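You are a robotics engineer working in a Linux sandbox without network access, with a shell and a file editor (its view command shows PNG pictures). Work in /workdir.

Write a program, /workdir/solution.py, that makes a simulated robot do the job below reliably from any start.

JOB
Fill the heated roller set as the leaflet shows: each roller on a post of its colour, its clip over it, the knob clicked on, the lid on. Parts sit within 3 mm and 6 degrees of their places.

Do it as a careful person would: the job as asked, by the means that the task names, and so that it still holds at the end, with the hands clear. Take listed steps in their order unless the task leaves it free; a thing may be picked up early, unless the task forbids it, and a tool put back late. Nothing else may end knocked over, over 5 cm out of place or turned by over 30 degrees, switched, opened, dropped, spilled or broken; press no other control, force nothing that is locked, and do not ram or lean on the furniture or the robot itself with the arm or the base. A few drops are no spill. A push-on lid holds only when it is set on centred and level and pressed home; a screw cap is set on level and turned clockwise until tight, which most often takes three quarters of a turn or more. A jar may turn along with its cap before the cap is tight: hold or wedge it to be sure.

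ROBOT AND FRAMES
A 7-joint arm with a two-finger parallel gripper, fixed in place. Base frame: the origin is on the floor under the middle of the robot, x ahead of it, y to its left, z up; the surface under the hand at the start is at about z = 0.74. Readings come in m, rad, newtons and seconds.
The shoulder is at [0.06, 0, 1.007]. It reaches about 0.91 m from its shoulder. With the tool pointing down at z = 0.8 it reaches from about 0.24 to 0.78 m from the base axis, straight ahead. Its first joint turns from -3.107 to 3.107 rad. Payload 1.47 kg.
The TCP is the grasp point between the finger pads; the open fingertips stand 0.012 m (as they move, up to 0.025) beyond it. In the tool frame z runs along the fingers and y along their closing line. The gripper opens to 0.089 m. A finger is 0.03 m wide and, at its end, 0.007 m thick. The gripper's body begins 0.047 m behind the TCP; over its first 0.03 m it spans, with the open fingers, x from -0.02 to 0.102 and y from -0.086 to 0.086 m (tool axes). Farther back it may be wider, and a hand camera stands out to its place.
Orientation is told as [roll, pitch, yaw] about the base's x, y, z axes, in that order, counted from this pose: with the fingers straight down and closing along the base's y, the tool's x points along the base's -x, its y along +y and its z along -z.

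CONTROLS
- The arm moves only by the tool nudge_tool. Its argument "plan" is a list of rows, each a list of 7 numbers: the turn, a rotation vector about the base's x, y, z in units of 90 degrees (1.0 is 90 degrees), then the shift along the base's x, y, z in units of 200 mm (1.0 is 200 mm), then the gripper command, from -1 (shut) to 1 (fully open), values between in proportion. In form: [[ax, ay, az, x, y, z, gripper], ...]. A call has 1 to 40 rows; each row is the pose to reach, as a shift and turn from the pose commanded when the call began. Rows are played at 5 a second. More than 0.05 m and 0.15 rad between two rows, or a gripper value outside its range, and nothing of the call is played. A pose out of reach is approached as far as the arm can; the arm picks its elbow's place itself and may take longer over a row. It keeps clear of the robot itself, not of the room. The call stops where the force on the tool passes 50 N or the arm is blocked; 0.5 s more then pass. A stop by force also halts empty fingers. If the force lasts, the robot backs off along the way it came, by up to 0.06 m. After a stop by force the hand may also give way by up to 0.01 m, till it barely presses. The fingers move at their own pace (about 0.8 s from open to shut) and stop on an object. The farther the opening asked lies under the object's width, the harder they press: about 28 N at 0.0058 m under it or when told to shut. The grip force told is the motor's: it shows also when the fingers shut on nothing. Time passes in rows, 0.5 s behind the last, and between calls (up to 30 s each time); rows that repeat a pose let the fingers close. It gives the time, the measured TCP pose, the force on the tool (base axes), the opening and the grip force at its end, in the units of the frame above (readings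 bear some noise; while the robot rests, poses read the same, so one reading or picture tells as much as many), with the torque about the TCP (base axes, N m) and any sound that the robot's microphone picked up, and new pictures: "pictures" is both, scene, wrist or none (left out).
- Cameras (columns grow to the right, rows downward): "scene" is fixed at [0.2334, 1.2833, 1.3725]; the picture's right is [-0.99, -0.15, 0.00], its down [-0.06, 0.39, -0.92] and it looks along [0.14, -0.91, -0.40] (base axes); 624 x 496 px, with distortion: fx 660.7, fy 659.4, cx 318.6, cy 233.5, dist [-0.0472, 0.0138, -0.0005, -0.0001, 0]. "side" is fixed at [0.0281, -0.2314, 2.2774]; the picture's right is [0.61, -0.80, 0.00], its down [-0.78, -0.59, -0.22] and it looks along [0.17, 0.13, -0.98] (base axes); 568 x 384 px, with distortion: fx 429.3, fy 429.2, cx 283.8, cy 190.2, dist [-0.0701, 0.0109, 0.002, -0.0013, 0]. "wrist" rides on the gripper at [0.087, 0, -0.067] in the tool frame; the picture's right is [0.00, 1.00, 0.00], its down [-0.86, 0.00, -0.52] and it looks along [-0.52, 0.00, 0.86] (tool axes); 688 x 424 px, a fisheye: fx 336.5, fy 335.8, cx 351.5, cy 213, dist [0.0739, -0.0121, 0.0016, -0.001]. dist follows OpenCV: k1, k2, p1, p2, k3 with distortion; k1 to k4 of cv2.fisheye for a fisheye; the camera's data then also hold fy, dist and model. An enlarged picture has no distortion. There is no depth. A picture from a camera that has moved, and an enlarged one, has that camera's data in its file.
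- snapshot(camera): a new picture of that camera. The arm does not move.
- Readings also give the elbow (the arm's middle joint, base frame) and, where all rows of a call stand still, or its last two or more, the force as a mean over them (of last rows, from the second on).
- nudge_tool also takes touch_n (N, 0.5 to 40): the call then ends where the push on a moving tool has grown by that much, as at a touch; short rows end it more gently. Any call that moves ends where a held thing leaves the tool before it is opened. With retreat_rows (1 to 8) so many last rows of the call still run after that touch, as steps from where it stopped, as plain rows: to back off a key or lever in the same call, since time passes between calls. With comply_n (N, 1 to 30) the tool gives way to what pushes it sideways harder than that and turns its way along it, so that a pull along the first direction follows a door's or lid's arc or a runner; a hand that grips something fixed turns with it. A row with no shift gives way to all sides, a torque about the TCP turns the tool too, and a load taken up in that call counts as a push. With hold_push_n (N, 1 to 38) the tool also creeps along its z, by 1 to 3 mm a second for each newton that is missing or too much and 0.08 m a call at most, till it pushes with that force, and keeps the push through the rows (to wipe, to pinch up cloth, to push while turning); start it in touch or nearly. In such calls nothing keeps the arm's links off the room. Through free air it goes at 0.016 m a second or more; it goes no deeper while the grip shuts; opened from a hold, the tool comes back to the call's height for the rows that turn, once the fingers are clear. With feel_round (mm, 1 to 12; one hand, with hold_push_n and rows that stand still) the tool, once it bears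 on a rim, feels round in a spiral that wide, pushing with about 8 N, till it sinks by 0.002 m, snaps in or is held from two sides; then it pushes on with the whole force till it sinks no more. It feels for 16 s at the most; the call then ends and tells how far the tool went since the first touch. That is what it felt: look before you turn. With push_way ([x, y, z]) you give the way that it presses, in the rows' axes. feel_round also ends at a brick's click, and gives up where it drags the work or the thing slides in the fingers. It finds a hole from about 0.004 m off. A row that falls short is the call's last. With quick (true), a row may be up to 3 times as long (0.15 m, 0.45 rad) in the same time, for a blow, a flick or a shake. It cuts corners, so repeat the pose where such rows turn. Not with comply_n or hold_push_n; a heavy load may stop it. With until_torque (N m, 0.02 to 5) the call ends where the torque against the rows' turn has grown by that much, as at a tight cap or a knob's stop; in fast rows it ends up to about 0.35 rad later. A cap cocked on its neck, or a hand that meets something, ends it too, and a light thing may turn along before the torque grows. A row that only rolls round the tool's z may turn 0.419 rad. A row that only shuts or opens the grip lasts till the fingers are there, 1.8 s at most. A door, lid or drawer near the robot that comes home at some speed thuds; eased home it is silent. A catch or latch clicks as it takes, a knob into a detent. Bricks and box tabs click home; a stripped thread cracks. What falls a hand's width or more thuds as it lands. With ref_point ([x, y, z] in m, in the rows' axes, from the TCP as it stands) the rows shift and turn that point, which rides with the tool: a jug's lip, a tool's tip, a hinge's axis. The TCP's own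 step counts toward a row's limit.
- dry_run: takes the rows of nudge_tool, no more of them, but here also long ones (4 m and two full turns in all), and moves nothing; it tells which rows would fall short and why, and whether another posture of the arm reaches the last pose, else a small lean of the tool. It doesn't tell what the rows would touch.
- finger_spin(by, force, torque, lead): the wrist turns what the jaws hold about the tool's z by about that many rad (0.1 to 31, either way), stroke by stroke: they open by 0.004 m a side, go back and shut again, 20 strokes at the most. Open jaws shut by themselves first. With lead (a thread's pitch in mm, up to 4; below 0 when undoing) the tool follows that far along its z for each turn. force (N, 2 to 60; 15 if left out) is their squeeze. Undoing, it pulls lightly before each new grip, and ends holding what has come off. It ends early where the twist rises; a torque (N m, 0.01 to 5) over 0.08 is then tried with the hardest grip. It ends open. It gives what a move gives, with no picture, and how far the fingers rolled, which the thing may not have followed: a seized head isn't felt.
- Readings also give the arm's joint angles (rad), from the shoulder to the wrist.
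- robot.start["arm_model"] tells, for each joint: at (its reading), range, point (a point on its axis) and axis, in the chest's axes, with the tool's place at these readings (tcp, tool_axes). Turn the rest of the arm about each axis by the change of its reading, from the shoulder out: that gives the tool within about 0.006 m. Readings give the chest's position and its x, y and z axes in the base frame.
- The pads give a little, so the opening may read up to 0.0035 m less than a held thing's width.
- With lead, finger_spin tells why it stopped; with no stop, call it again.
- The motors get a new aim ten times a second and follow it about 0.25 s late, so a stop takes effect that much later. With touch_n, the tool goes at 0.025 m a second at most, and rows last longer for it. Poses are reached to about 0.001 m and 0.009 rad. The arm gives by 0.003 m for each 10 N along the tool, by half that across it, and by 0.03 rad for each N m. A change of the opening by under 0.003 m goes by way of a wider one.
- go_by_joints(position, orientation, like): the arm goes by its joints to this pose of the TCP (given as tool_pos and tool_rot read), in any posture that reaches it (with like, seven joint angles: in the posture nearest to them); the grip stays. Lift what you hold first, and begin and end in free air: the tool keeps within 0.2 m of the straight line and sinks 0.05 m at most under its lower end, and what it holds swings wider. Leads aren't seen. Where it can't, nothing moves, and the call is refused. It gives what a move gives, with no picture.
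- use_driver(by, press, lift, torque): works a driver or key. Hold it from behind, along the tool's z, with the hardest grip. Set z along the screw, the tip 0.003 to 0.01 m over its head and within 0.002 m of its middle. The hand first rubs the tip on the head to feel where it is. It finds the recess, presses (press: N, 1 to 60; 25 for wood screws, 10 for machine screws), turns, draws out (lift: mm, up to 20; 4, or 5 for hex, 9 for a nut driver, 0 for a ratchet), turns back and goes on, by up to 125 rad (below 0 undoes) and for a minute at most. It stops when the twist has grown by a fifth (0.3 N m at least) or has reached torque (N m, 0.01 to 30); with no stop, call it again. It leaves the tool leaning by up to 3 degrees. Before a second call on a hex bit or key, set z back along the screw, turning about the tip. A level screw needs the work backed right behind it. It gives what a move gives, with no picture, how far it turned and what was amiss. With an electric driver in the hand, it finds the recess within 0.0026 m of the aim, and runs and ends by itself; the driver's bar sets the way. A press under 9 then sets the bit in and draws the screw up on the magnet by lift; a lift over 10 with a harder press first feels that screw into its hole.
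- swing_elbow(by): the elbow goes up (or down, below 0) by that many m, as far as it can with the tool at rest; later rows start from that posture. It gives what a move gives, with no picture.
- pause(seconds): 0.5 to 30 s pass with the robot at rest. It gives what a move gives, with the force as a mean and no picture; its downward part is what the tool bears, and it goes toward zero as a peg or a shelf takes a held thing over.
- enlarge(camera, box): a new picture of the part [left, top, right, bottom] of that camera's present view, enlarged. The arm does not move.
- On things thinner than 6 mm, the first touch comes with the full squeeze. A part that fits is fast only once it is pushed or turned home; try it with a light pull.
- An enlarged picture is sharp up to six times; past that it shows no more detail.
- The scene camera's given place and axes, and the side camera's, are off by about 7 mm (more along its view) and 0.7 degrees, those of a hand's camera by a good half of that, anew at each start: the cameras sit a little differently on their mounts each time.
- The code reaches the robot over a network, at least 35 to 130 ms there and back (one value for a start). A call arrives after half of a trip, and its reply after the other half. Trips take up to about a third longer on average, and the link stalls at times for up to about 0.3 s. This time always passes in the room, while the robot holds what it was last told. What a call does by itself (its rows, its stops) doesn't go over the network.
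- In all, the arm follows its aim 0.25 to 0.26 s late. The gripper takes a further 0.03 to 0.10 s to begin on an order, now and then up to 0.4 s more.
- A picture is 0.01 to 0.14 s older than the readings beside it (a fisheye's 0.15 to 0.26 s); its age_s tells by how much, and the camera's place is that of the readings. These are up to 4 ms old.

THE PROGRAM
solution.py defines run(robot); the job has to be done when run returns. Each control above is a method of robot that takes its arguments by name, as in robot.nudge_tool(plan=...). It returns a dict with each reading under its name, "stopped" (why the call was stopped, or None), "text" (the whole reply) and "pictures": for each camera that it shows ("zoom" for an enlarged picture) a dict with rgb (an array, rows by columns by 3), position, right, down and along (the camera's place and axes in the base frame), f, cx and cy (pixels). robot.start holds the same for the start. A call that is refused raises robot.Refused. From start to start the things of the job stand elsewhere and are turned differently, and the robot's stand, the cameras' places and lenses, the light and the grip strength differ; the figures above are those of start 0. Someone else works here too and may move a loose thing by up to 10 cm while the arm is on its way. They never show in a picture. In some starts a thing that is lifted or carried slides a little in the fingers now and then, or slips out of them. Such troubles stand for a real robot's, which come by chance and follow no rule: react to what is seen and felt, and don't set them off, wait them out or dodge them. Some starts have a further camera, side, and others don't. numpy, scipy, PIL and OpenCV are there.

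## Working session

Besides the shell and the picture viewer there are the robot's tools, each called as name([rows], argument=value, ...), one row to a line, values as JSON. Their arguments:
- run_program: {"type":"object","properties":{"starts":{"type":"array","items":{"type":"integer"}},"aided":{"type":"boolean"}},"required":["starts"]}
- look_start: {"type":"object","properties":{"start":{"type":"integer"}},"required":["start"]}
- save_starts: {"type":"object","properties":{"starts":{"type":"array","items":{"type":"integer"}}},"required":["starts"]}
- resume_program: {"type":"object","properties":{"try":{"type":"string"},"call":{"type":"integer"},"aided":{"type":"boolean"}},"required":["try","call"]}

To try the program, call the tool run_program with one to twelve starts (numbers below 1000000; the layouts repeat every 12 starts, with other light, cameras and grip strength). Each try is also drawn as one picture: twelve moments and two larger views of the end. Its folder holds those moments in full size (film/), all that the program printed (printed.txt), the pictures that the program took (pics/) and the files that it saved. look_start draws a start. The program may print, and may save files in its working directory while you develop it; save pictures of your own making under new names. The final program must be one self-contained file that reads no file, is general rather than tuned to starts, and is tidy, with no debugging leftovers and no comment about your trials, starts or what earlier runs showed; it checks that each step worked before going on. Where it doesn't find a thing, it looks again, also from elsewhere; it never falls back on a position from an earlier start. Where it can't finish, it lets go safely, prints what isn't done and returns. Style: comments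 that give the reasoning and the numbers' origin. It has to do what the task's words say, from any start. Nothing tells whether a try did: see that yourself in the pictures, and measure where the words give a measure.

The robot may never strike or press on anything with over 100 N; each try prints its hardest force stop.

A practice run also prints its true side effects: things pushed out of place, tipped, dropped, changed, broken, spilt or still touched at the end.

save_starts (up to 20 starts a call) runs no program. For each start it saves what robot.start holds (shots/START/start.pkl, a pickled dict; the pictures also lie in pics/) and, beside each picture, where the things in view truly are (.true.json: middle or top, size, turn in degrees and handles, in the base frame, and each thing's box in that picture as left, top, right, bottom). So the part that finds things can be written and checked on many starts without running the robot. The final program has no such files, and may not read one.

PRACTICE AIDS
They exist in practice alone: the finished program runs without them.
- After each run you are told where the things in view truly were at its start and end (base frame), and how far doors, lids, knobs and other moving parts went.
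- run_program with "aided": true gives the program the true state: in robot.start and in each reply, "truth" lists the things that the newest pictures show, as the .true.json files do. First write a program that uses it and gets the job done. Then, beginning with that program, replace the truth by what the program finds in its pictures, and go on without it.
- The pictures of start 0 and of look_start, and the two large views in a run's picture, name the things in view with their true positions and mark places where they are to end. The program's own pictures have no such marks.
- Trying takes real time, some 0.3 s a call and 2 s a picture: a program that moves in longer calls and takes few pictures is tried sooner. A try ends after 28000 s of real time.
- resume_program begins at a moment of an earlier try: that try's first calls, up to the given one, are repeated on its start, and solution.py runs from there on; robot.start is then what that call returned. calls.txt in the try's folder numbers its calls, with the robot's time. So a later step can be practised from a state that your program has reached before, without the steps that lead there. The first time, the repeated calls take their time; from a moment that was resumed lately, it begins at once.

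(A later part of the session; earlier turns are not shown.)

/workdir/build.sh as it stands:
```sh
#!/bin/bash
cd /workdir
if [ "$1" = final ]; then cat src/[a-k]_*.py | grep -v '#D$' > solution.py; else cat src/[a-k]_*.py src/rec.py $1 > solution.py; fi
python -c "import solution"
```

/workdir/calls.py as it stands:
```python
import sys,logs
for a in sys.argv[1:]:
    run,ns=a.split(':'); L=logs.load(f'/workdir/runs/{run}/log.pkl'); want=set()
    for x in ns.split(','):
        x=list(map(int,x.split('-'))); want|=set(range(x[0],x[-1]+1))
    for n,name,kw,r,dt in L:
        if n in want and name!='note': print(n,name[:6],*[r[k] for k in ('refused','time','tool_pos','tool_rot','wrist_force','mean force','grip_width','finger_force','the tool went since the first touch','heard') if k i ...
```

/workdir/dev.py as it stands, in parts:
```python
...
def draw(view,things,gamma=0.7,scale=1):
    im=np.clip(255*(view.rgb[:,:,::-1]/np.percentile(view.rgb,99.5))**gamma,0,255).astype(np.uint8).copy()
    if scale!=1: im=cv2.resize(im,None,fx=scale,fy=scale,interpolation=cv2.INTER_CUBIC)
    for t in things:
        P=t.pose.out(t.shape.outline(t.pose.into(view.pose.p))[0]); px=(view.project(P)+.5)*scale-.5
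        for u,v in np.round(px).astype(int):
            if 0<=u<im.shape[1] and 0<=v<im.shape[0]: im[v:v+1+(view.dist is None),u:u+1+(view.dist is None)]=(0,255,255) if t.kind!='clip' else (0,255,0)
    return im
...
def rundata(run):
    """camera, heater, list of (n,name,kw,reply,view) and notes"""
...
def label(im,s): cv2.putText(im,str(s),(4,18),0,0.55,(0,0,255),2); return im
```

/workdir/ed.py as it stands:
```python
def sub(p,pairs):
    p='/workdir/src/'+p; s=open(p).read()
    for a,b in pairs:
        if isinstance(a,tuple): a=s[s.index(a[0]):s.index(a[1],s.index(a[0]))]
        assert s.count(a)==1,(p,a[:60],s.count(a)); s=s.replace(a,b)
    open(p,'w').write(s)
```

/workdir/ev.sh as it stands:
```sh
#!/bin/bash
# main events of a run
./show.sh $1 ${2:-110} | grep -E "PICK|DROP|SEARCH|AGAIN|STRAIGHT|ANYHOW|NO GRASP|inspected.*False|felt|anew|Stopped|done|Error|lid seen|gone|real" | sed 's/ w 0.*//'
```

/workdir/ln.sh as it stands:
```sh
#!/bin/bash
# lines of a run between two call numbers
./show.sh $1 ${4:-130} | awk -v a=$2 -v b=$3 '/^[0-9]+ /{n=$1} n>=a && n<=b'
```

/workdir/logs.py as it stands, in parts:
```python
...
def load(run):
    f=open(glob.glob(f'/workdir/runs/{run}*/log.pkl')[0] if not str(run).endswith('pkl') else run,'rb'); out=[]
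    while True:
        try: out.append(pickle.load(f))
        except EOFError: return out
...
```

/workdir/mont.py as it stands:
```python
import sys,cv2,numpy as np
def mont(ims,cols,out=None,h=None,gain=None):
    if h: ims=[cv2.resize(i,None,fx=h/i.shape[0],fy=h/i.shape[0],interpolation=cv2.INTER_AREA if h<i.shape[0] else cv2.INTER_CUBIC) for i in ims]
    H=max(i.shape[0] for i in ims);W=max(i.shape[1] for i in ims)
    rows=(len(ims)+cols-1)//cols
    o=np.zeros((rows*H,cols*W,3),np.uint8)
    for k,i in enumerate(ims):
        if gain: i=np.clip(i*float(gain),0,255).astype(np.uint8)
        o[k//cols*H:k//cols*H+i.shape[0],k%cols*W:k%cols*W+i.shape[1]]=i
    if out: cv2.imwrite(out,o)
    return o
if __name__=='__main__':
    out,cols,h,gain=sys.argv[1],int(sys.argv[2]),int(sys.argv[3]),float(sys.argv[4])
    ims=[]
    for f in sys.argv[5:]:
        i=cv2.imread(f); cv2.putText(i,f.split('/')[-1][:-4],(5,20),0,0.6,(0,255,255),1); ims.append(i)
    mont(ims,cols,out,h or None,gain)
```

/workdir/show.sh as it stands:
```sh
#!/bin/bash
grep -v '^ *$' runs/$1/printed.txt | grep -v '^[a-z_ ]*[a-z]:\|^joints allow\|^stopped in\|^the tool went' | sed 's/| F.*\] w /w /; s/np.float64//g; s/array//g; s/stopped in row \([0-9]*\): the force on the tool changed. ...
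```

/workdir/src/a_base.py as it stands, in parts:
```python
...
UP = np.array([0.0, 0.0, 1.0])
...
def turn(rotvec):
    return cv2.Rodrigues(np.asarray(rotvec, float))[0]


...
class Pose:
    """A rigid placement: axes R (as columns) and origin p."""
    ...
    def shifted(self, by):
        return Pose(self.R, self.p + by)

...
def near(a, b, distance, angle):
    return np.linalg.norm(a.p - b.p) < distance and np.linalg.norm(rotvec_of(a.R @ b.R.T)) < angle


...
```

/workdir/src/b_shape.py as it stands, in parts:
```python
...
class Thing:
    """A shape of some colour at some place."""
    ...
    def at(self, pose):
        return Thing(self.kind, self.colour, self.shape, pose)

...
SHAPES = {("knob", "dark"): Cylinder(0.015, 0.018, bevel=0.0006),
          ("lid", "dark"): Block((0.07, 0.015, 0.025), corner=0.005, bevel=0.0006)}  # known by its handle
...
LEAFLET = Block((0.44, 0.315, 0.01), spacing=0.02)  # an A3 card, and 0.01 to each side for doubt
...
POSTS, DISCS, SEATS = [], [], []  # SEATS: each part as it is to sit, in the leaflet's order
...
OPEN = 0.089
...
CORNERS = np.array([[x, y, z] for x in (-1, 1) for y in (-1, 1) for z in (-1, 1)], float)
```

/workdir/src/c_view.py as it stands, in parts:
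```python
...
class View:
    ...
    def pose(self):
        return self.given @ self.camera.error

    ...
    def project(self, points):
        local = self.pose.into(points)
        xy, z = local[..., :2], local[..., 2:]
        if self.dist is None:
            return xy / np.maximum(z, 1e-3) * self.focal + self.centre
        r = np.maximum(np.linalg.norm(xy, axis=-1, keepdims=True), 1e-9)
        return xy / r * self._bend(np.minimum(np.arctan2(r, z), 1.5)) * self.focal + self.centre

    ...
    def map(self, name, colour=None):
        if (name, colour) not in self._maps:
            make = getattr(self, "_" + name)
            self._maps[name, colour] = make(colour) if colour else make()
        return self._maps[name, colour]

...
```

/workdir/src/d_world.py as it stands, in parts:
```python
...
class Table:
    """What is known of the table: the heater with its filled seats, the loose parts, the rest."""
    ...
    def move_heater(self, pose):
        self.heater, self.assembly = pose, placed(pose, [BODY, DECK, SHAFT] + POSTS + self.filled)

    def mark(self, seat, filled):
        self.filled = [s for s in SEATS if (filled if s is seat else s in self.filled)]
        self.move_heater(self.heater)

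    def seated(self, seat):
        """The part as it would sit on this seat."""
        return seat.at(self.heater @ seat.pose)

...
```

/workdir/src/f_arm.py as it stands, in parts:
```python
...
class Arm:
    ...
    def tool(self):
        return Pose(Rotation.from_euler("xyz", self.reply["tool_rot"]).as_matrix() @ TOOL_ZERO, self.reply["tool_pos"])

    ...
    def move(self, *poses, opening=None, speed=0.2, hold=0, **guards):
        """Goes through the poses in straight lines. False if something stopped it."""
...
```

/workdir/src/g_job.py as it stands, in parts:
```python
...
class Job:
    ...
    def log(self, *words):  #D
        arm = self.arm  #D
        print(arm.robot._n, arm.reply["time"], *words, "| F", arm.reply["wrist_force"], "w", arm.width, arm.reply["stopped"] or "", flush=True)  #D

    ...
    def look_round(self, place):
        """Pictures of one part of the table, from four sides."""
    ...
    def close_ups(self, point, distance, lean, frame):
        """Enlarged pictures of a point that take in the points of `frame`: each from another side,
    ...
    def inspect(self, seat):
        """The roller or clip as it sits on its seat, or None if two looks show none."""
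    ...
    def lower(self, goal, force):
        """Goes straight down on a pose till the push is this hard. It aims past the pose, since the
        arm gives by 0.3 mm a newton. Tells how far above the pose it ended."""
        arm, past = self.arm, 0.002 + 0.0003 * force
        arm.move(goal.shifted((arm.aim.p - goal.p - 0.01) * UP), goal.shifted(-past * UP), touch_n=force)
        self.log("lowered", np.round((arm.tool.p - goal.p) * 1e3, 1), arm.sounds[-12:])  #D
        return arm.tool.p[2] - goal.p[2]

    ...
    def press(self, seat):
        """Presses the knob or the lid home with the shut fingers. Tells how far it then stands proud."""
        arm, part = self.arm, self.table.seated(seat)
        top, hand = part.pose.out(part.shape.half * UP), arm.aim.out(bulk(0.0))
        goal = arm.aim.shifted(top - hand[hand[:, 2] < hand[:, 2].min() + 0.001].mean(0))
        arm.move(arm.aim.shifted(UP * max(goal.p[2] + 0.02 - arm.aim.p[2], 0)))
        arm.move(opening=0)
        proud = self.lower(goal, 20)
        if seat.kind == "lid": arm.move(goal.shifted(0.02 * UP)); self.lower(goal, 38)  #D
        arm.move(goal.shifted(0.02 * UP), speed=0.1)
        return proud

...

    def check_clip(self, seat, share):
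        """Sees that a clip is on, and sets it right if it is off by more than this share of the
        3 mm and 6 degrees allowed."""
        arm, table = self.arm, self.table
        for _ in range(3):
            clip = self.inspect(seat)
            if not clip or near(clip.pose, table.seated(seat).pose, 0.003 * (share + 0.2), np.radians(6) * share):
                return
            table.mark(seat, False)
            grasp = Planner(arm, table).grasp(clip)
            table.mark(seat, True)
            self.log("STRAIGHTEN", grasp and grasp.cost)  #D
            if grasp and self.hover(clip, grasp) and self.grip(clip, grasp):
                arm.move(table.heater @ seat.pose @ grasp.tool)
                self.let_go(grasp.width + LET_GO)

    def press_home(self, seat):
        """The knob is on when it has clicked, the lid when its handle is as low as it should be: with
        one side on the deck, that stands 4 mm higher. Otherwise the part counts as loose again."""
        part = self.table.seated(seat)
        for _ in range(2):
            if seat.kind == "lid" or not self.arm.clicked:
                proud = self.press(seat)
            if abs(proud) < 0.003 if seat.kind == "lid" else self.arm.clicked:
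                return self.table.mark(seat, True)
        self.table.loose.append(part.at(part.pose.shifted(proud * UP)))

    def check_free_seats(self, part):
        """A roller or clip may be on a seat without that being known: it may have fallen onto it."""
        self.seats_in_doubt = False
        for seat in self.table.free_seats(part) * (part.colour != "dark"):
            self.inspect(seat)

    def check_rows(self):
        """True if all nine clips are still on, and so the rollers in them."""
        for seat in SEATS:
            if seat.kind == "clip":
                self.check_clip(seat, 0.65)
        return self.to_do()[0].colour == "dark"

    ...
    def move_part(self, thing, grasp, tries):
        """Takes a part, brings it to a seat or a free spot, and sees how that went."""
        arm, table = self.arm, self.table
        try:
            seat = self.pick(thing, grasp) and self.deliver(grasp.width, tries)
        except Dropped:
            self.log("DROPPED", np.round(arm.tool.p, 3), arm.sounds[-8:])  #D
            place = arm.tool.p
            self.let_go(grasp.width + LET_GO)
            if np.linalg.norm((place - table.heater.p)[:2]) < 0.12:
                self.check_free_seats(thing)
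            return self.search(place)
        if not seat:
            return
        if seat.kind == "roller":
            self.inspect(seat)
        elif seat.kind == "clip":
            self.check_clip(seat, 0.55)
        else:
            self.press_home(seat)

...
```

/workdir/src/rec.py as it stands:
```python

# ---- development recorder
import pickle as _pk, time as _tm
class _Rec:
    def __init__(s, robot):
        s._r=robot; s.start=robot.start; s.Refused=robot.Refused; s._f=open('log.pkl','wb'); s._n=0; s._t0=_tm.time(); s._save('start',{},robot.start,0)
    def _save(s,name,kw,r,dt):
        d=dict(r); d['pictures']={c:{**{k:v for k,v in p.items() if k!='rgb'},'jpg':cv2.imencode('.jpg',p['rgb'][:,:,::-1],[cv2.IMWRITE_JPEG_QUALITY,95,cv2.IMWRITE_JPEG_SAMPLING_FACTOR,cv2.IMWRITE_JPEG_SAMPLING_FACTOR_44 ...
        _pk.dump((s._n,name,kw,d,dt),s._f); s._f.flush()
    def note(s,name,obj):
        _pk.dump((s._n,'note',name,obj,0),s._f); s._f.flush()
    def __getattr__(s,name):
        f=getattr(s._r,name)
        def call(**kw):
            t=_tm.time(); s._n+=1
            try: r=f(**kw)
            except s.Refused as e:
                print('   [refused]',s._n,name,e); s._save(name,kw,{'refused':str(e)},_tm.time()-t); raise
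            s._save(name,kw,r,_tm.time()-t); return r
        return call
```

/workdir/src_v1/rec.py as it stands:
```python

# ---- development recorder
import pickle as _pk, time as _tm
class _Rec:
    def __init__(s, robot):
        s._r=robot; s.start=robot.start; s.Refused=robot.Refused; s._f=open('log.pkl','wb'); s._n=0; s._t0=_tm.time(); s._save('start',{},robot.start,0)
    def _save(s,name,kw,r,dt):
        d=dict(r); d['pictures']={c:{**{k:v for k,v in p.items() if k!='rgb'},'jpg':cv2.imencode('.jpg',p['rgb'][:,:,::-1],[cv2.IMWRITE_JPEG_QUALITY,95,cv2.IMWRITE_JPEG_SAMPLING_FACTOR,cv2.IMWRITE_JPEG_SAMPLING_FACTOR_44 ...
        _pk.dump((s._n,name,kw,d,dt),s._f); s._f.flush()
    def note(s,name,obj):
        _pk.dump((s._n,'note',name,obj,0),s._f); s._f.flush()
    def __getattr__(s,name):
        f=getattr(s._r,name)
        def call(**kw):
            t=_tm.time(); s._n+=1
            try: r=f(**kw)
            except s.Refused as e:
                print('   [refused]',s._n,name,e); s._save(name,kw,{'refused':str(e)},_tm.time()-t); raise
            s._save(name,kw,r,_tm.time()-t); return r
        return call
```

```bash
cd /workdir && ./ln.sh 013_start1 660 900 150 | tail -40; python calls.py 013_start1:670-674,728-732; ./ln.sh 017_start16 570 900 150;  ./ln.sh 017_start19 545 900 150
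```

```text
   heater [ 0.13 -0.21] -1.1 0.8
   heater [ 0.16 -0.09] 0.0 0.2
831 1259.3 HEATER AGAIN 0.19698040187358856 [0.44036553 0.31500631 0.78804041] w 0.0888 
   heater [0.39 0.08] 2.8 0.48
   heater [-1.04 -0.  ] 1.2 0.13
837 1267.2 HEATER AGAIN 0.17969153821468353 [0.44102783 0.31419054 0.78804043] w 0.0888 
   heater [0.17 0.09] 1.9 0.45
837 1267.2 inspected purple clip 0.06 False w 0.0888 
   heater [-0.81 -0.2 ] 2.1 0.31
843 1275.4 HEATER AGAIN 0.17650853097438812 [0.44381714 0.31437262 0.78804045] w 0.0888 
   heater [0.12 0.08] 2.2 0.48
   heater [-1.06 -0.02] 0.3 0.36
849 1283.6 HEATER AGAIN 0.1962558776140213 [0.44089621 0.31424917 0.78804047] w 0.0888 
   heater [0.19 0.04] 1.0 0.51
849 1283.6 inspected teal clip -0.06 False w 0.0888 
   heater [-0.68  0.18] 1.5 0.72
   heater [-0.03 -0.14] 1.1 0.52
857 1293.3 inspected teal clip 0.0 False w 0.0888 
   heater [0.05 0.07] -2.5 0.76
   ring 0.79 [-1.6  4. ] [-4.9  2.7] -38.2 46
861 1296.5 inspected teal clip 0.06 True w 0.0888 
861 1296.5 STRAIGHTEN 1.6786740188189355 w 0.0888 
   heater [-0.33 -2.18] 1.2 0.44
872 1311.2 HEATER AGAIN 0.4663107991218567 [0.44334518 0.31777436 0.78804049] w 0.0888 
   heater [-0.08 -0.05] -0.9 0.64
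   heater [ 1.17 -1.99] 0.9 0.54
   ring 0.74 [0.3 3. ] [-1.5  1.6] -55.1 53
876 1316.2 inspected teal clip 0.06 True w 0.0888 
876 1316.2 STRAIGHTEN 1.7573127948972627 w 0.0888 
   heater [-0.3  -0.11] 1.2 0.17
887 1330.4 HEATER AGAIN 0.28338825702667236 [0.4447872  0.31598761 0.7880405 ] w 0.0885 
   heater [-0.18  0.  ] -0.8 0.6
   heater [ 0.71 -1.76] 0.9 0.25
893 1338.7 HEATER AGAIN 0.27755439281463623 [0.44508616 0.31501128 0.78804052] w 0.0885 
   heater [-0.18 -0.02] -0.6 0.63
893 1338.7 inspected teal clip 0.06 False w 0.0885 
   heater [ 0.28 -0.25] -0.7 0.88
   ring 0.67 [-0.1  0.9] [-0.5  1. ] 9.0 118
897 1343.8 inspected pink clip -0.06 True w 0.0885 
897 1343.8 STRAIGHTEN 1.0572706186453598 w 0.0885 
670 enlarg 
671 nudge_ 1061.4 [0.6967, 0.1232, 0.8584] [-0.002, 0.002, -0.789] [0.8, 0.6, -0.6] 0.0313 0.1 
672 nudge_ 1062.9 [0.6966, 0.1232, 0.8581] [-0.002, 0.002, -0.789] [0.2, -0.5, -1.0] [-0.05, -0.09, 0.0] 0.016 27.9 
673 nudge_ 1064.9 [0.6967, 0.1234, 0.9976] [0.003, -0.002, -0.789] [0.5, 0.1, 0.3] 0.0002 21.9 in row 5: the held thing left the tool; th
674 nudge_ 1066.1 [0.6968, 0.1235, 0.9971] [0.003, -0.002, -0.789] [-0.2, -0.1, 0.3] [0.01, 0.3, 0.07] 0.02 0.1 
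728 enlarg 
729 nudge_ 1126.8 [0.6979, 0.1235, 0.857] [0.002, -0.004, 2.321] [0.1, -0.1, -0.2] 0.0314 0.0 
730 nudge_ 1128.0 [0.6979, 0.1237, 0.8573] [-0.004, 0.006, 2.323] [-1.0, 0.0, 0.5] [0.34, 0.39, 0.27] 0.0159 27.5 
731 nudge_ 1130.3 [0.6985, 0.1231, 0.9955] [-0.004, 0.006, 2.321] [-0.7, -1.0, -0.1] 0.0001 21.6 in row 5: the held thing left the tool; th
732 nudge_ 1132.2 [0.6986, 0.1233, 0.9965] [-0.004, 0.006, 2.321] [0.9, -0.2, 0.4] [-0.17, 0.15, 0.13] 0.0201 0.1 
573 868.9 inspected pink clip 0.06 True w 0.0889 
573 868.9 PICK lid [0.868 0.109 0.838] tilt 0 hand 45 cost 4.23 0.086 w 0.0889 
578 874.7 look [ 0.5 -0.1  0.3] [-0.1  0.1 -0.2] 0.94 w 0.086 
579 876.7 down [-0.1 -0.6  0.7] w 0.086 
580 878.3 shut [ 0.  -0.2  0.8] 0.07 w 0.0699 
581 880.0 landing ((0.65), (0.0), ([0.505, 0.329, 0.87 ])) w 0.0699 
581 880.0 via [ 0.17  0.7  -0.01  1.1   0.71  1.28 -1.59] w 0.0699 
586 885.5 in hand [ 0.9  0.  -0.6] [ 0.1 -0.1 -0.1] 0.91 w 0.0699 
587 890.9 lowered [-0.7 -0.1  1.1] snap w 0.0699 TOUCH
592 897.2 lowered [ 1.  -0.  -0.3] snap w 0.0 
594 900.0 lowered [ 0.1 -1.2 -0.3] snap w 0.0 
All done.
real 769.3306033611298                                                                                                                                
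547 823.0 inspected pink clip 0.06 True w 0.0885 
547 823.0 PICK lid [0.762 0.195 0.838] tilt 3 hand 12 cost 3.2 0.086 w 0.0885 
552 831.5 look [ 2.  -0.4  3.3] [-0.4 -0.3 -0.2] 0.63 w 0.0861 
553 833.3 down [ 0.3 -1.1 -0.6] w 0.0861 
554 835.0 shut [ 0.2 -0.6 -0.2] 0.07 w 0.0699 
555 836.8 landing ((0.13), (0.0), ([0.377, 0.249, 0.871])) w 0.0699 
559 841.6 in hand [-1.   0.8  2.2] [-0.  -0.5 -0.1] 0.85 w 0.0699 
560 846.9 lowered [ 0.6 -1.2  0.9] snap w 0.0699 TOUCH
565 852.7 lowered [-0.4  0.6 -0.5] snap w 0.0001 
567 855.4 lowered [-0.4  1.7 -0.6] snap w 0.0001 
All done.
real 727.2681691646576                                                                                                                                
```

```bash
cd /workdir && python - <<'E'
from ed import sub
sub('g_job.py',[
('''        if seat.kind == "lid": arm.move(goal.shifted(0.02 * UP)); self.lower(goal, 38)  #D\n''',''),
(('    def check_clip(self, seat, share):','            table.mark(seat, False)'),
'''    def check_clip(self, seat, degrees):
        """Sees that a clip is on, and sets it right if it is off by over 2.5 mm or so many degrees.
        That leaves room for the picture's own error within the 3 mm and 6 degrees allowed."""
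        arm, table = self.arm, self.table
        for _ in range(3):
            clip = self.inspect(seat)
            if not clip or near(clip.pose, table.seated(seat).pose, 0.0025, np.radians(degrees)):
                return
'''),
('self.check_clip(seat, 0.65)','self.check_clip(seat, 4.0)'),
('self.check_clip(seat, 0.55)','self.check_clip(seat, 3.3)'),
(('        part = self.table.seated(seat)\n        for _ in range(2):','    def check_free_seats'),
'''        proud, home = 0.0, seat.kind == "knob" and self.arm.clicked
        for _ in range(2):
            if not home:
                proud = self.press(seat)
                home = self.arm.clicked if seat.kind == "knob" else abs(proud) < 0.003
        self.table.mark(seat, home)
        if not home:
            self.table.loose.append(seat.at(self.table.seated(seat).pose.shifted(proud * UP)))

'''),
])
E
./build.sh
```

```text
(no output)
```

run_program(starts=[12,13,14,15,18,22])

```text
start 12: the program ran to its end; ended at 856 s after 577 calls; force stops 0; side effects: none; picture: runs/018_start12/film.png
truly, at the start (base frame, m): roller heater middle [0.393, -0.057, 0.79], turned 65.0 degrees; small heated roller middle [0.314, 0.38, 0.779], turned -59.0 degrees; small roller clip middle [0.251, -0.304, 0.768], turned 120.0 degrees; small heated roller middle [0.413, 0.221, 0.779], turned -169.0 degrees; small roller clip middle [0.368, -0.4, 0.776], turned -20.0 degrees; small heated roller middle [0.306, 0.184, 0.779], turned 97.0 degrees; small roller clip middle [0.647, -0.186, 0.752], turned -30.0 degrees; medium heated roller middle [0.71, 0.309, 0.771], turned -179.0 degrees; medium roller clip middle [0.447, -0.399, 0.776], turned -48.0 degrees; medium heated roller middle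 [0.274, 0.079, 0.754], turned -35.0 degrees; medium roller clip middle [0.457, -0.594, 0.768], turned -84.0 degrees; medium heated roller middle [0.482, 0.237, 0.779], turned 17.0 degrees; medium roller clip middle [0.346, -0.53, 0.768], turned -176.0 degrees; large heated roller middle [0.613, 0.28, 0.779], turned 70.0 degrees; large roller clip middle [0.458, 0.475, 0.768], turned -28.0 degrees; large heated roller middle [0.541, 0.451, 0.757], turned 179.0 degrees
truly, at the end (base frame, m): roller heater middle [0.393, -0.057, 0.79], turned 65.0 degrees; small heated roller middle [0.393, -0.123, 0.819], turned 158.0 degrees; small roller clip middle [0.391, -0.121, 0.816], turned 65.0 degrees; small heated roller middle [0.419, -0.069, 0.819], turned 165.0 degrees; small roller clip middle [0.417, -0.068, 0.816], turned 66.0 degrees; small heated roller middle [0.443, -0.014, 0.819], turned 86.0 degrees; small roller clip middle [0.44, -0.013, 0.816], turned -115.0 degrees; medium heated roller middle [0.402, 0.005, 0.819], turned -131.0 degrees; medium roller clip middle [0.375, -0.047, 0.816], turned 65.0 degrees; medium heated roller middle [0.352, -0.105, 0.819], turned 73.0 degrees; medium roller clip middle [0.4, 0.006, 0.816], turned 65.0 degrees; medium heated roller middle [0.377, -0.049, 0.819], turned 14.0 degrees; medium roller clip middle [0.349, -0.104, 0.816], turned 65.0 degrees; large heated roller middle [0.356, 0.025, 0.819], turned 15.0 degrees; large roller clip middle [0.303, -0.083, 0.816], turned 65.0 degrees; large heated roller middle [0.306, -0.084, 0.819], turned 30.0 degrees

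start 13: the program ran to its end; ended at 990 s after 592 calls; force stops 0; side effects: none; picture: runs/018_start13/film.png
truly, at the start (base frame, m): roller heater middle [0.432, 0.305, 0.79], turned -38.0 degrees; small heated roller middle [0.106, 0.636, 0.771], turned 128.0 degrees; small roller clip middle [0.615, 0.002, 0.776], turned 124.0 degrees; small heated roller middle [0.11, 0.454, 0.779], turned 24.0 degrees; small roller clip middle [0.549, 0.218, 0.752], turned 49.0 degrees; small heated roller middle [0.075, 0.39, 0.771], turned -108.0 degrees; small roller clip middle [0.457, -0.01, 0.768], turned 142.0 degrees; medium heated roller middle [0.229, 0.494, 0.779], turned 129.0 degrees; medium roller clip middle [0.808, -0.029, 0.755], turned -153.0 degrees; medium heated roller middle [-0.022, 0.559, 0.771], turned 84.0 degrees; medium roller clip middle [0.396, 0.078, 0.768], turned 142.0 degrees; medium heated roller middle [0.096, 0.694, 0.771], turned -66.0 degrees; medium roller clip middle [0.686, -0.139, 0.755], turned -83.0 degrees; large heated roller middle [0.345, 0.553, 0.779], turned 42.0 degrees; large roller clip middle [0.227, 0.26, 0.757], turned -132.0 degrees; large heated roller middle [0.244, 0.648, 0.779], turned 174.0 degrees
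truly, at the end (base frame, m): roller heater middle [0.432, 0.304, 0.79], turned -39.0 degrees; small heated roller middle [0.46, 0.244, 0.819], turned 98.0 degrees; small roller clip middle [0.369, 0.322, 0.816], turned -39.0 degrees; small heated roller middle [0.413, 0.282, 0.819], turned -42.0 degrees; small roller clip middle [0.462, 0.247, 0.816], turned 141.0 degrees; small heated roller middle [0.367, 0.319, 0.819], turned 172.0 degrees; small roller clip middle [0.414, 0.284, 0.816], turned -39.0 degrees; medium heated roller middle [0.442, 0.317, 0.819], turned 94.0 degrees; medium roller clip middle [0.398, 0.358, 0.816], turned -39.0 degrees; medium heated roller middle [0.49, 0.28, 0.819], turned 16.0 degrees; medium roller clip middle [0.444, 0.32, 0.816], turned -38.0 degrees; medium heated roller middle [0.396, 0.355, 0.819], turned -46.0 degrees; medium roller clip middle [0.492, 0.283, 0.816], turned 143.0 degrees; large heated roller middle [0.474, 0.357, 0.819], turned -1.0 degrees; large roller clip middle [0.431, 0.398, 0.816], turned 141.0 degrees; large heated roller middle [0.521, 0.319, 0.819], turned 108.0 degrees

start 14: the program ran to its end; ended at 872 s after 585 calls; force stops 0; side effects: none; picture: runs/018_start14/film.png
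truly, at the start (base frame, m): roller heater middle [0.493, -0.049, 0.79], turned -91.0 degrees; small heated roller middle [0.282, 0.228, 0.771], turned -74.0 degrees; small roller clip middle [0.268, -0.335, 0.768], turned -25.0 degrees; small heated roller middle [0.265, 0.016, 0.771], turned 20.0 degrees; small roller clip middle [0.33, -0.444, 0.776], turned -152.0 degrees; small heated roller middle [0.488, 0.445, 0.771], turned -153.0 degrees; small roller clip middle [0.485, -0.56, 0.752], turned 173.0 degrees; medium heated roller middle [0.665, 0.303, 0.754], turned -86.0 degrees; medium roller clip middle [0.303, -0.095, 0.768], turned 56.0 degrees; medium heated roller middle [0.668, 0.235, 0.771], turned -40.0 degrees; medium roller clip middle [0.273, -0.428, 0.768], turned 89.0 degrees; medium heated roller middle [0.587, 0.08, 0.772], turned 141.0 degrees; medium roller clip middle [0.572, -0.233, 0.776], turned -113.0 degrees; large heated roller middle [0.721, 0.309, 0.771], turned 12.0 degrees; large roller clip middle [0.422, 0.084, 0.772], turned 154.0 degrees; large heated roller middle [0.305, 0.445, 0.771], turned -93.0 degrees
truly, at the end (base frame, m): roller heater middle [0.493, -0.049, 0.79], turned -91.0 degrees; small heated roller middle [0.464, -0.049, 0.819], turned -132.0 degrees; small roller clip middle [0.466, -0.109, 0.816], turned -91.0 degrees; small heated roller middle [0.463, -0.109, 0.819], turned 133.0 degrees; small roller clip middle [0.466, -0.05, 0.816], turned -91.0 degrees; small heated roller middle [0.466, 0.011, 0.819], turned 142.0 degrees; small roller clip middle [0.467, 0.011, 0.816], turned 89.0 degrees; medium heated roller middle [0.509, -0.109, 0.819], turned 15.0 degrees; medium roller clip middle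 [0.513, -0.109, 0.816], turned -91.0 degrees; medium heated roller middle [0.509, -0.049, 0.819], turned -81.0 degrees; medium roller clip middle [0.513, -0.05, 0.816], turned -91.0 degrees; medium heated roller middle [0.511, 0.011, 0.819], turned -135.0 degrees; medium roller clip middle [0.514, 0.011, 0.816], turned -91.0 degrees; large heated roller middle [0.56, -0.11, 0.819], turned -62.0 degrees; large roller clip middle [0.566, 0.01, 0.816], turned -91.0 degrees; large heated roller middle [0.561, 0.009, 0.819], turned -161.0 degrees

start 15: the program ran to its end; ended at 847 s after 557 calls; force stops 0; side effects: none; picture: runs/018_start15/film.png
truly, at the start (base frame, m): roller heater middle [0.523, 0.347, 0.79], turned 36.0 degrees; small heated roller middle [0.285, 0.644, 0.779], turned -136.0 degrees; small roller clip middle [0.368, 0.215, 0.768], turned -64.0 degrees; small heated roller middle [0.284, 0.259, 0.771], turned -40.0 degrees; small roller clip middle [0.729, -0.075, 0.776], turned -163.0 degrees; small heated roller middle [0.179, 0.757, 0.771], turned 121.0 degrees; small roller clip middle [0.787, -0.085, 0.752], turned -144.0 degrees; medium heated roller middle [0.187, 0.424, 0.779], turned 41.0 degrees; medium roller clip middle [0.622, 0.026, 0.776], turned 149.0 degrees; medium heated roller middle [0.369, 0.706, 0.754], turned -46.0 degrees; medium roller clip middle [0.309, 0.307, 0.768], turned 88.0 degrees; medium heated roller middle [0.033, 0.619, 0.771], turned 175.0 degrees; medium roller clip middle [0.492, 0.158, 0.768], turned 162.0 degrees; large heated roller middle [0.307, 0.414, 0.779], turned 47.0 degrees; large roller clip middle [0.414, 0.629, 0.768], turned -163.0 degrees; large heated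 roller middle [0.132, 0.532, 0.779], turned 175.0 degrees
truly, at the end (base frame, m): roller heater middle [0.523, 0.347, 0.79], turned 37.0 degrees; small heated roller middle [0.587, 0.36, 0.819], turned 174.0 degrees; small roller clip middle [0.539, 0.327, 0.816], turned 37.0 degrees; small heated roller middle [0.54, 0.325, 0.819], turned -41.0 degrees; small roller clip middle [0.489, 0.291, 0.816], turned 36.0 degrees; small heated roller middle [0.491, 0.289, 0.819], turned 117.0 degrees; small roller clip middle [0.585, 0.361, 0.816], turned -144.0 degrees; medium heated roller middle [0.513, 0.361, 0.819], turned -24.0 degrees; medium roller clip middle [0.464, 0.327, 0.816], turned 37.0 degrees; medium heated roller middle [0.56, 0.396, 0.819], turned -158.0 degrees; medium roller clip middle [0.512, 0.363, 0.816], turned 37.0 degrees; medium heated roller middle [0.465, 0.325, 0.819], turned 83.0 degrees; medium roller clip middle [0.558, 0.398, 0.816], turned 36.0 degrees; large heated roller middle [0.483, 0.402, 0.819], turned 50.0 degrees; large roller clip middle [0.528, 0.441, 0.816], turned 36.0 degrees; large heated roller middle [0.435, 0.366, 0.819], turned 127.0 degrees

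start 18: the program ran to its end; ended at 939 s after 615 calls; force stops 0; side effects: none; picture: runs/018_start18/film.png
truly, at the start (base frame, m): roller heater middle [0.528, 0.394, 0.79], turned -46.0 degrees; small heated roller middle [0.456, 0.505, 0.77], turned -98.0 degrees; small roller clip middle [0.827, 0.023, 0.776], turned 26.0 degrees; small heated roller middle [0.261, 0.397, 0.779], turned 30.0 degrees; small roller clip middle [0.465, 0.166, 0.768], turned 102.0 degrees; small heated roller middle [0.464, 0.774, 0.771], turned 103.0 degrees; small roller clip middle [0.653, 0.279, 0.768], turned -130.0 degrees; medium heated roller middle [0.44, 0.239, 0.771], turned -122.0 degrees; medium roller clip middle [0.656, -0.011, 0.776], turned 80.0 degrees; medium heated roller middle [0.346, 0.568, 0.779], turned -168.0 degrees; medium roller clip middle [0.598, 0.199, 0.755], turned -40.0 degrees; medium heated roller middle [0.223, 0.806, 0.771], turned -33.0 degrees; medium roller clip middle [0.71, -0.131, 0.755], turned 143.0 degrees; large heated roller middle [0.318, 0.275, 0.771], turned 18.0 degrees; large roller clip middle [0.154, 0.503, 0.776], turned -115.0 degrees; large heated roller middle [0.153, 0.705, 0.771], turned 132.0 degrees
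truly, at the end (base frame, m): roller heater middle [0.528, 0.394, 0.79], turned -45.0 degrees; small heated roller middle [0.465, 0.417, 0.819], turned -23.0 degrees; small roller clip middle [0.466, 0.418, 0.816], turned -46.0 degrees; small heated roller middle [0.507, 0.374, 0.819], turned -26.0 degrees; small roller clip middle [0.551, 0.333, 0.816], turned -45.0 degrees; small heated roller middle [0.55, 0.332, 0.819], turned 86.0 degrees; small roller clip middle [0.509, 0.376, 0.816], turned -45.0 degrees; medium heated roller middle [0.498, 0.448, 0.819], turned -113.0 degrees; medium roller clip middle [0.541, 0.408, 0.816], turned -45.0 degrees; medium heated roller middle [0.539, 0.406, 0.819], turned -169.0 degrees; medium roller clip middle [0.5, 0.45, 0.816], turned -46.0 degrees; medium heated roller middle [0.581, 0.363, 0.819], turned -60.0 degrees; medium roller clip middle [0.583, 0.365, 0.816], turned -46.0 degrees; large heated roller middle [0.576, 0.441, 0.819], turned -7.0 degrees; large roller clip middle [0.537, 0.487, 0.816], turned -46.0 degrees; large heated roller middle [0.534, 0.484, 0.819], turned 74.0 degrees

start 22: the program ran to its end; ended at 945 s after 612 calls; force stops 0; side effects: none; picture: runs/018_start22/film.png
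truly, at the start (base frame, m): roller heater middle [0.487, -0.1, 0.79], turned -88.0 degrees; small heated roller middle [0.32, 0.307, 0.779], turned -120.0 degrees; small roller clip middle [0.398, -0.6, 0.768], turned -41.0 degrees; small heated roller middle [0.334, 0.403, 0.771], turned 74.0 degrees; small roller clip middle [0.406, -0.509, 0.776], turned 99.0 degrees; small heated roller middle [0.286, -0.004, 0.771], turned 70.0 degrees; small roller clip middle [0.437, -0.234, 0.752], turned -10.0 degrees; medium heated roller middle [0.436, 0.435, 0.771], turned 96.0 degrees; medium roller clip middle [0.493, -0.241, 0.768], turned -5.0 degrees; medium heated roller middle [0.419, 0.193, 0.779], turned 101.0 degrees; medium roller clip middle [0.339, -0.077, 0.768], turned 164.0 degrees; medium heated roller middle [0.262, 0.218, 0.771], turned -77.0 degrees; medium roller clip middle [0.418, -0.367, 0.776], turned 27.0 degrees; large heated roller middle [0.31, 0.088, 0.779], turned -41.0 degrees; large roller clip middle [0.578, 0.293, 0.776], turned 118.0 degrees; large heated roller middle [0.488, 0.221, 0.779], turned -174.0 degrees
truly, at the end (base frame, m): roller heater middle [0.486, -0.1, 0.79], turned -88.0 degrees; small heated roller middle [0.458, -0.101, 0.819], turned 166.0 degrees; small roller clip middle [0.459, -0.101, 0.816], turned -88.0 degrees; small heated roller middle [0.456, -0.041, 0.819], turned 2.0 degrees; small roller clip middle [0.46, -0.041, 0.816], turned -87.0 degrees; small heated roller middle [0.46, -0.16, 0.819], turned -43.0 degrees; small roller clip middle [0.463, -0.159, 0.816], turned 88.0 degrees; medium heated roller middle [0.506, -0.159, 0.819], turned 14.0 degrees; medium roller clip middle [0.505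, -0.098, 0.816], turned -88.0 degrees; medium heated roller middle [0.503, -0.099, 0.819], turned 18.0 degrees; medium roller clip middle [0.504, -0.038, 0.816], turned -89.0 degrees; medium heated roller middle [0.501, -0.039, 0.819], turned -131.0 degrees; medium roller clip middle [0.509, -0.16, 0.816], turned -88.0 degrees; large heated roller middle [0.553, -0.037, 0.819], turned -56.0 degrees; large roller clip middle [0.56, -0.159, 0.816], turned -89.0 degrees; large heated roller middle [0.554, -0.097, 0.819], turned 151.0 degrees
```

```bash
cd /workdir; for s in 12 13 14 15 18 22; do echo "== $s"; ./ev.sh 018_start$s | grep -v PICK; grep -c PICK runs/018_start$s/printed.txt; ./show.sh 018_start$s 110 | tail -9 | head -7; done
```

```text
== 12
483 742.8 STRAIGHTEN 1.0062495407174867
517 794.2 felt [0.8 0.1 0.2] snap
All done.
real 683.7352850437164                                                                                        
20
562 833.2 look [-0.5 -0.1  0.7] [ 0.2 -0.1  0. ] 0.77 w 0.0309 
563 835.3 down [1.  0.8 0.6] w 0.0309 
564 836.4 shut [1.1 0.7 0.8] 0.015 w 0.016 
565 838.1 landing ((0.06), (0.0), ([ 0.372, -0.047,  0.871])) w 0.016 
569 842.9 in hand [ 1.7  0.3 -0.7] [ 0.1 -0.1 -0.2] 0.74 w 0.016 
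570 848.9 lowered [0.8 1.5 1.2] snap w 0.016 TOUCH
575 854.5 lowered [ 0.7 -1.3  0.5] snap w 0.0 TOUCH
== 13
289 527.7 felt [-0.8 -0.2 -0.6] 
533 924.6 felt [-0.3  0.3 -0.7] snap
All done.
real 809.2224817276001                                                                                        
24
578 965.7 look [-0.4  0.1  0.4] [-0.1 -0.3 -0.1] 0.78 w 0.0307 
579 967.9 down [0.3 0.1 0.5] w 0.0307 
580 969.1 shut [ 0.1 -0.1  0.5] 0.015 w 0.0159 
581 971.5 landing ((0.03), (0.0), ([0.446, 0.322, 0.871])) w 0.0159 
584 974.8 in hand [ 0.7  0.7 -0.5] [ 0.1 -0.1 -0. ] 0.83 w 0.0159 
585 980.4 lowered [-0.2  0.4  0.6] snap w 0.0159 TOUCH
590 987.4 lowered [0.7 0.1 0.5] snap w 0.0 
== 14
123 199.0   anew 0.49 0.49 [ 0.2 -0.9 -1.4]
273 440.7   anew 0.0 0.0 [ 10.   -5.5 -18.3]
273 440.7 SEARCH [ 0.30568233 -0.09552262  0.7696572 ]
All done.
real 690.8693780899048                                                                                        
22
571 849.8 look [-0.   0.3  0.6] [-0.2 -0.1 -0.1] 0.76 w 0.031 
572 851.8 down [ 0.3 -0.2  0.2] w 0.031 
573 852.9 shut [ 0.2 -0.1  0.1] 0.015 w 0.0161 
574 854.5 landing ((0.02), (0.0), ([ 0.515, -0.05 ,  0.871])) w 0.0161 
577 858.3 in hand [ 1.4  0.2 -0.6] [-0.   0.1  0. ] 0.83 w 0.0161 
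578 863.7 lowered [ 0.7 -1.4  0.8] snap w 0.0161 TOUCH
583 870.1 lowered [-1.   1.1  0.5] snap w 0.0001 TOUCH
== 15
498 783.4 felt [-1.2 -0.  -1.1] snap
All done.
real 696.0567281246185                                                                                        
21
543 823.2 look [-0.1 -0.   0.4] [-0.2  0.2 -0.2] 0.93 w 0.031 
544 825.6 down [-0.5 -0.2  0.2] w 0.031 
545 826.8 shut [-0.5  0.   0.1] 0.015 w 0.0163 
546 828.5 landing ((0.66), (0.0), ([0.51 , 0.365, 0.871])) w 0.0163 
549 833.1 in hand [ 1.5 -0.1 -0.5] [-0.1 -0.3 -0.2] 0.88 w 0.0163 
550 838.5 lowered [-0.5 -0.3  1.4] snap w 0.0163 TOUCH
555 844.5 lowered [ 1.   0.3 -0.9] snap w 0.0 
== 18
61 105.7   anew 0.3 0.16 [-10.3   5.7  -9.1]
152 252.0 felt [0.7 1.7 0.1] 
440 713.1 STRAIGHTEN 1.0845617046343619
484 797.5 felt [1.3 3.4 0.1] 
492 806.4 STRAIGHTEN 1.042138721475235
556 876.3 felt [ 0.2  1.3 -0.6] snap
All done.
real 788.8446519374847                                                                                        
23
601 915.3 look [-1.3 -0.1 -0.1] [ 0.3 -0.1 -0.4] 0.91 w 0.0307 
602 917.4 down [-0.8 -0.8 -1.7] w 0.0307 
603 918.5 shut [-0.8 -0.9 -1.7] 0.015 w 0.0159 
604 920.1 landing ((0.31), (0.0), ([0.544, 0.409, 0.871])) w 0.0159 
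607 924.1 in hand [ 2.8 -0.4 -0.2] [ 0.2 -0.4 -0.1] 0.91 w 0.0159 
608 929.5 lowered [ 0.  -0.1  1.9] snap w 0.0159 TOUCH
613 936.5 lowered [ 1.7  0.1 -0.1] snap w 0.0 
== 22
454 749.8 felt [ 6.  -0.7 -0.9] 
538 862.2 felt [1.4 0.  0.1] snap
578 895.8 STRAIGHTEN 1.052819238051765
All done.
real 804.2549500465393                                                                                        
22
598 922.6 look [2.4 0.9 0.7] [-0.4  0.9 -0.1] 0.68 w 0.0313 
599 925.6 down [1.5 0.7 2. ] w 0.0313 
600 926.8 shut [1.4 0.8 1.8] 0.015 w 0.016 
601 928.5 landing ((0.11), (0.0), ([ 0.509, -0.099,  0.871])) w 0.016 
604 932.2 in hand [ 0.5  0.2 -0.7] [-0.   0.4  0. ] 0.84 w 0.016 
605 937.7 lowered [0.2 0.5 1.3] snap w 0.016 TOUCH
610 943.6 lowered [ 0.3 -1.7  0.1] snap w 0.0 TOUCH
```

```bash
cd /workdir; cat logs.py; ./ln.sh 018_start12 500 580 120 | grep -v "ring\|heater \[\|inspected"; sed -n '500,520p;555,570p' runs/018_start12/calls.txt | tr '\n' ';'; grep -c refused runs/018_start12/printed.txt
```

```text
import pickle,cv2,numpy as np,glob
def load(run):
    f=open(glob.glob(f'/workdir/runs/{run}*/log.pkl')[0] if not str(run).endswith('pkl') else run,'rb'); out=[]
    while True:
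        try: out.append(pickle.load(f))
        except EOFError: return out
def pic(p):
    p=dict(p); p['rgb']=cv2.imdecode(np.frombuffer(p['jpg'],np.uint8),1)[:,:,::-1].copy(); return p
501 765.0 PICK knob [ 0.287 -0.577  0.749] tilt 0 hand 0 cost 1.64 0.046 w 0.0889 
507 776.9 look [-0.5 -0.2  0.4] [ 0. -0.  0.] 0.83 w 0.0459 
508 778.6 down [ 0.6  0.  -0.3] w 0.0459 
509 779.8 shut [ 0.4  0.3 -0.5] 0.03 w 0.03 
510 781.3 landing ((0.94), (0.055), ([ 0.488, -0.04 ,  0.789])) w 0.03 
solution.py:657: RuntimeWarning: invalid value encountered in power
  leaves = (tint[:, 12:] < 1.4 * tint[:, :-12]) * (255 / (12 - tint[:, 6:-6])) ** 1.5
515 785.5 in hand [-0.1  0.1 -0.1] [-0.  -0.1  0. ] 0.39 w 0.03 
516 790.7 lowered [0.2 0.9 8.2]  w 0.03 TOUCH
517 794.2 felt [0.8 0.1 0.2] snap w 0.03 stopped in row 6: it sank and bears again, or is held from two sides; the comma
557 826.6 PICK lid [ 0.594 -0.387  0.839] tilt 0 hand 0 cost 0.49 0.031 w 0.0887 
562 833.2 look [-0.5 -0.1  0.7] [ 0.2 -0.1  0. ] 0.77 w 0.0309 
563 835.3 down [1.  0.8 0.6] w 0.0309 
564 836.4 shut [1.1 0.7 0.8] 0.015 w 0.016 
565 838.1 landing ((0.06), (0.0), ([ 0.372, -0.047,  0.871])) w 0.016 
569 842.9 in hand [ 1.7  0.3 -0.7] [ 0.1 -0.1 -0.2] 0.74 w 0.016 
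570 848.9 lowered [0.8 1.5 1.2] snap w 0.016 TOUCH
575 854.5 lowered [ 0.7 -1.3  0.5] snap w 0.0 TOUCH
All done.
real 683.7352850437164                                                                                                  
500 765.1 s enlarge;501 767.4 s go_by_joints;502 769.1 s go_by_joints;503 770.5 s pause;504 775.6 s nudge_tool;505 776.9 s pause;506 777.0 s enlarge;507 778.6 s nudge_tool;508 779.8 s nudge_tool;509 781.3 s nudge_tool;510 782.8 s go_by_joints;511 784.1 s go_by_joints;512 785.5 s pause;513 785.5 s snapshot;514 785.6 s enlarge;515 790.7 s nudge_tool;516 794.2 s nudge_tool;517 795.6 s nudge_tool;518 797.3 s nudge_tool;519 800.9 s go_by_joints;520 802.2 s pause;555 826.6 s enlarge;556 826.7 s enlarge;557 829.2 s go_by_joints;558 830.6 s pause;559 831.9 s nudge_tool;560 833.2 s pause;561 833.3 s enlarge;562 835.3 s nudge_tool;563 836.4 s nudge_tool;564 838.1 s nudge_tool;565 839.9 s go_by_joints;566 841.6 s go_by_joints;567 842.9 s pause;568 843.0 s snapshot;569 848.9 s nudge_tool;570 850.1 s nudge_tool;1
```

```bash
cd /workdir && python - <<'E'
from ed import sub
sub('c_view.py',[("(255 / (12 - tint[:, 6:-6])) ** 1.5","(255 / (12 + np.abs(tint[:, 6:-6]))) ** 1.5")])
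E
grep -l Warning runs/01[78]*/printed.txt; grep -h -A1 Warning runs/01[78]*/printed.txt | sort | uniq -c
cat > mkres.py <<'E'
# python mkres.py RUN CALL NFILLED bodyfile : dev solution that rebuilds the job's state and runs body(job)
import sys,base64,subprocess
from t6 import *
run,call,nf,body=sys.argv[1],int(sys.argv[2]),int(sys.argv[3]),sys.argv[4]
L=logs.load(f'/workdir/runs/{run}/log.pkl'); st=dict(L[0][3]); s=int(run.split('start')[1])%12
w=dict(st['pictures']['wrist']); w.pop('jpg'); st['pictures']={'wrist':w}
N=[(n,kw,r) for n,name,kw,r,dt in L if name=='note' and n<=call+1]
cal=[r for n,k,r in N if k=='cal'][-1]; H=[r for n,k,r in N if k=='down'][-1][:2]
_,_,loose,lf,g,lp=pickle.load(open(f'/workdir/tab{s}.pkl','rb'))
import zlib
blob=base64.b64encode(zlib.compress(pickle.dumps((st,cal,H,loose,lf,g,lp)))).decode()
open('/workdir/src/x9.py','w').write(f'''
def _job(robot):
    import base64,zlib
    st,cal,H,loose,lf,g,lp=_pk.loads(zlib.decompress(base64.b64decode("{blob}")))
    st['pictures']['wrist']['rgb']=np.zeros((424,688,3),np.uint8)
    now=robot.start
    class P:
        start=st; Refused=robot.Refused
        def __getattr__(s,n): return getattr(robot,n)
    job=Job(_Rec(P())); arm=job.arm; arm.reply=now; arm.aim=arm.tool; arm.at_rest=False
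    arm.opening=0.0 if now['finger_force']>5 else now['grip_width']
    arm.camera.gain=cal[0]; arm.camera.error=Pose(cal[1],cal[2]); arm.robot.note('cal',cal[:3]+tuple(H))
    T=job.table=Table.__new__(Table); T.rng=job.rng; T.filled=SEATS[:{nf}]; T.ground=np.float32(np.kron(g,np.ones((4,4)))); T.level_places=lp
    T.leaflet=[Thing('leaflet','white',LEAFLET,Pose(*a)) for a in lf]
    T.loose=[Thing(k,c,SHAPES[k,c],Pose(R,p)) for k,c,R,p in loose if any(SHAPES[k,c] is s.shape for s in SEATS[{nf}:])]; T.move_heater(Pose(*H))
    return job
'''+open(body).read()+'''
def run(robot):
    try: body(_job(robot))
    except Exception:
        import traceback; print(traceback.format_exc())
    print(" "*3000)
''')
subprocess.run(['./build.sh','src/x9.py'])
E
cat > b1.py <<'E'
def body(job):
    arm,table=job.arm,job.table; lid=SEATS[-1]
    table.loose=[]; start=arm.aim
    for off,yaw,tilt in DROP:
        arm.move(Pose(turn(yaw*UP)@start.R@turn([0,tilt,0]),start.p+table.heater.R@[*off,0]))
        arm.move(opening=OPEN,hold=5); print(arm.sounds)
        place=arm.tool.p
        job.look_round(place)
        for v in itertools.islice(job.close_ups(place*[1,1,0]+0.89*UP,0.3,-0.2,place*[1,1,0]+0.88*UP+0.12*CORNERS),3): pass
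E
python - <<'E'
s=open('/workdir/b1.py').read(); open('/workdir/b1x.py','w').write("DROP=[((0.012,0.008),0.05,0)]\n"+s)
E
export OMP_NUM_THREADS=1 OPENBLAS_NUM_THREADS=1; python mkres.py 018_start12 567 19 b1x.py
```

```text
runs/017_start19/printed.txt
runs/017_start20/printed.txt
runs/018_start12/printed.txt
runs/018_start14/printed.txt
      4   leaves = (tint[:, 12:] < 1.4 * tint[:, :-12]) * (255 / (12 - tint[:, 6:-6])) ** 1.5
      3 --
      4 solution.py:657: RuntimeWarning: invalid value encountered in power
```

resume_program(try="018_start12", call=567)

```text
start 12: the program ran to its end; ended at 880 s after 23 calls; force stops 0; side effects: none; picture: runs/019_start12/film.png
truly, at the start (base frame, m): roller heater middle [0.393, -0.057, 0.79], turned 65.0 degrees; small heated roller middle [0.314, 0.38, 0.779], turned -59.0 degrees; small roller clip middle [0.251, -0.304, 0.768], turned 120.0 degrees; small heated roller middle [0.413, 0.221, 0.779], turned -169.0 degrees; small roller clip middle [0.368, -0.4, 0.776], turned -20.0 degrees; small heated roller middle [0.306, 0.184, 0.779], turned 97.0 degrees; small roller clip middle [0.647, -0.186, 0.752], turned -30.0 degrees; medium heated roller middle [0.71, 0.309, 0.771], turned -179.0 degrees; medium roller clip middle [0.447, -0.399, 0.776], turned -48.0 degrees; medium heated roller middle [0.274, 0.079, 0.754], turned -35.0 degrees; medium roller clip middle [0.457, -0.594, 0.768], turned -84.0 degrees; medium heated roller middle [0.482, 0.237, 0.779], turned 17.0 degrees; medium roller clip middle [0.346, -0.53, 0.768], turned -176.0 degrees; large heated roller middle [0.613, 0.28, 0.779], turned 70.0 degrees; large roller clip middle [0.458, 0.475, 0.768],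 turned -28.0 degrees; large heated roller middle [0.541, 0.451, 0.757], turned 179.0 degrees
truly, at the end (base frame, m): roller heater middle [0.393, -0.056, 0.79], turned 65.0 degrees; small heated roller middle [0.393, -0.123, 0.819], turned 163.0 degrees; small roller clip middle [0.392, -0.121, 0.816], turned 59.0 degrees; small heated roller middle [0.419, -0.068, 0.819], turned 158.0 degrees; small roller clip middle [0.416, -0.067, 0.816], turned 64.0 degrees; small heated roller middle [0.444, -0.014, 0.819], turned 81.0 degrees; small roller clip middle [0.44, -0.013, 0.816], turned -115.0 degrees; medium heated roller middle [0.403, 0.005, 0.819], turned -128.0 degrees; medium roller clip middle [0.374, -0.048, 0.816], turned 64.0 degrees; medium heated roller middle [0.352, -0.103, 0.819], turned 74.0 degrees; medium roller clip middle [0.4, 0.006, 0.816], turned 67.0 degrees; medium heated roller middle [0.378, -0.049, 0.819], turned 13.0 degrees; medium roller clip middle [0.35, -0.102, 0.816], turned 67.0 degrees; large heated roller middle [0.357, 0.026, 0.819], turned 9.0 degrees; large roller clip middle [0.304, -0.082, 0.816], turned 66.0 degrees; large heated roller middle [0.307, -0.083, 0.819], turned 29.0 degrees
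```

```bash
cd /workdir; ./show.sh 019_start12 | head; cat > u25.py <<'E'
from dev import *
# all pictures of resumed runs, cropped round the heater
S=int(sys.argv[1]); rows=[]
for run in sys.argv[2:]:
    L,cam,H,V,N=rundata(run); ims=[]
    for v in V[:7]:
        im=draw(v,[]); cv2.drawContours(im,cv2.findContours(v.map('mask','dark'),cv2.RETR_LIST,1)[0],-1,(0,255,255),1)
        if v.dist is not None: im=cv2.getRectSubPix(im,(260,260),tuple(map(float,v.project(H.p+0.06*UP))))
        ims.append(label(cv2.resize(im,(S,S),interpolation=cv2.INTER_AREA),run[:3]+':'+str(v.n)))
    while len(ims)<8: ims.append(ims[0]*0)
    rows+=[np.hstack(ims[:4]),np.hstack(ims[4:])] if S>250 else [np.hstack(ims[:7])]
cv2.imwrite('v/a.png',np.vstack(rows))
E
python u25.py 380 019_start12
```

```text
(no output)
```

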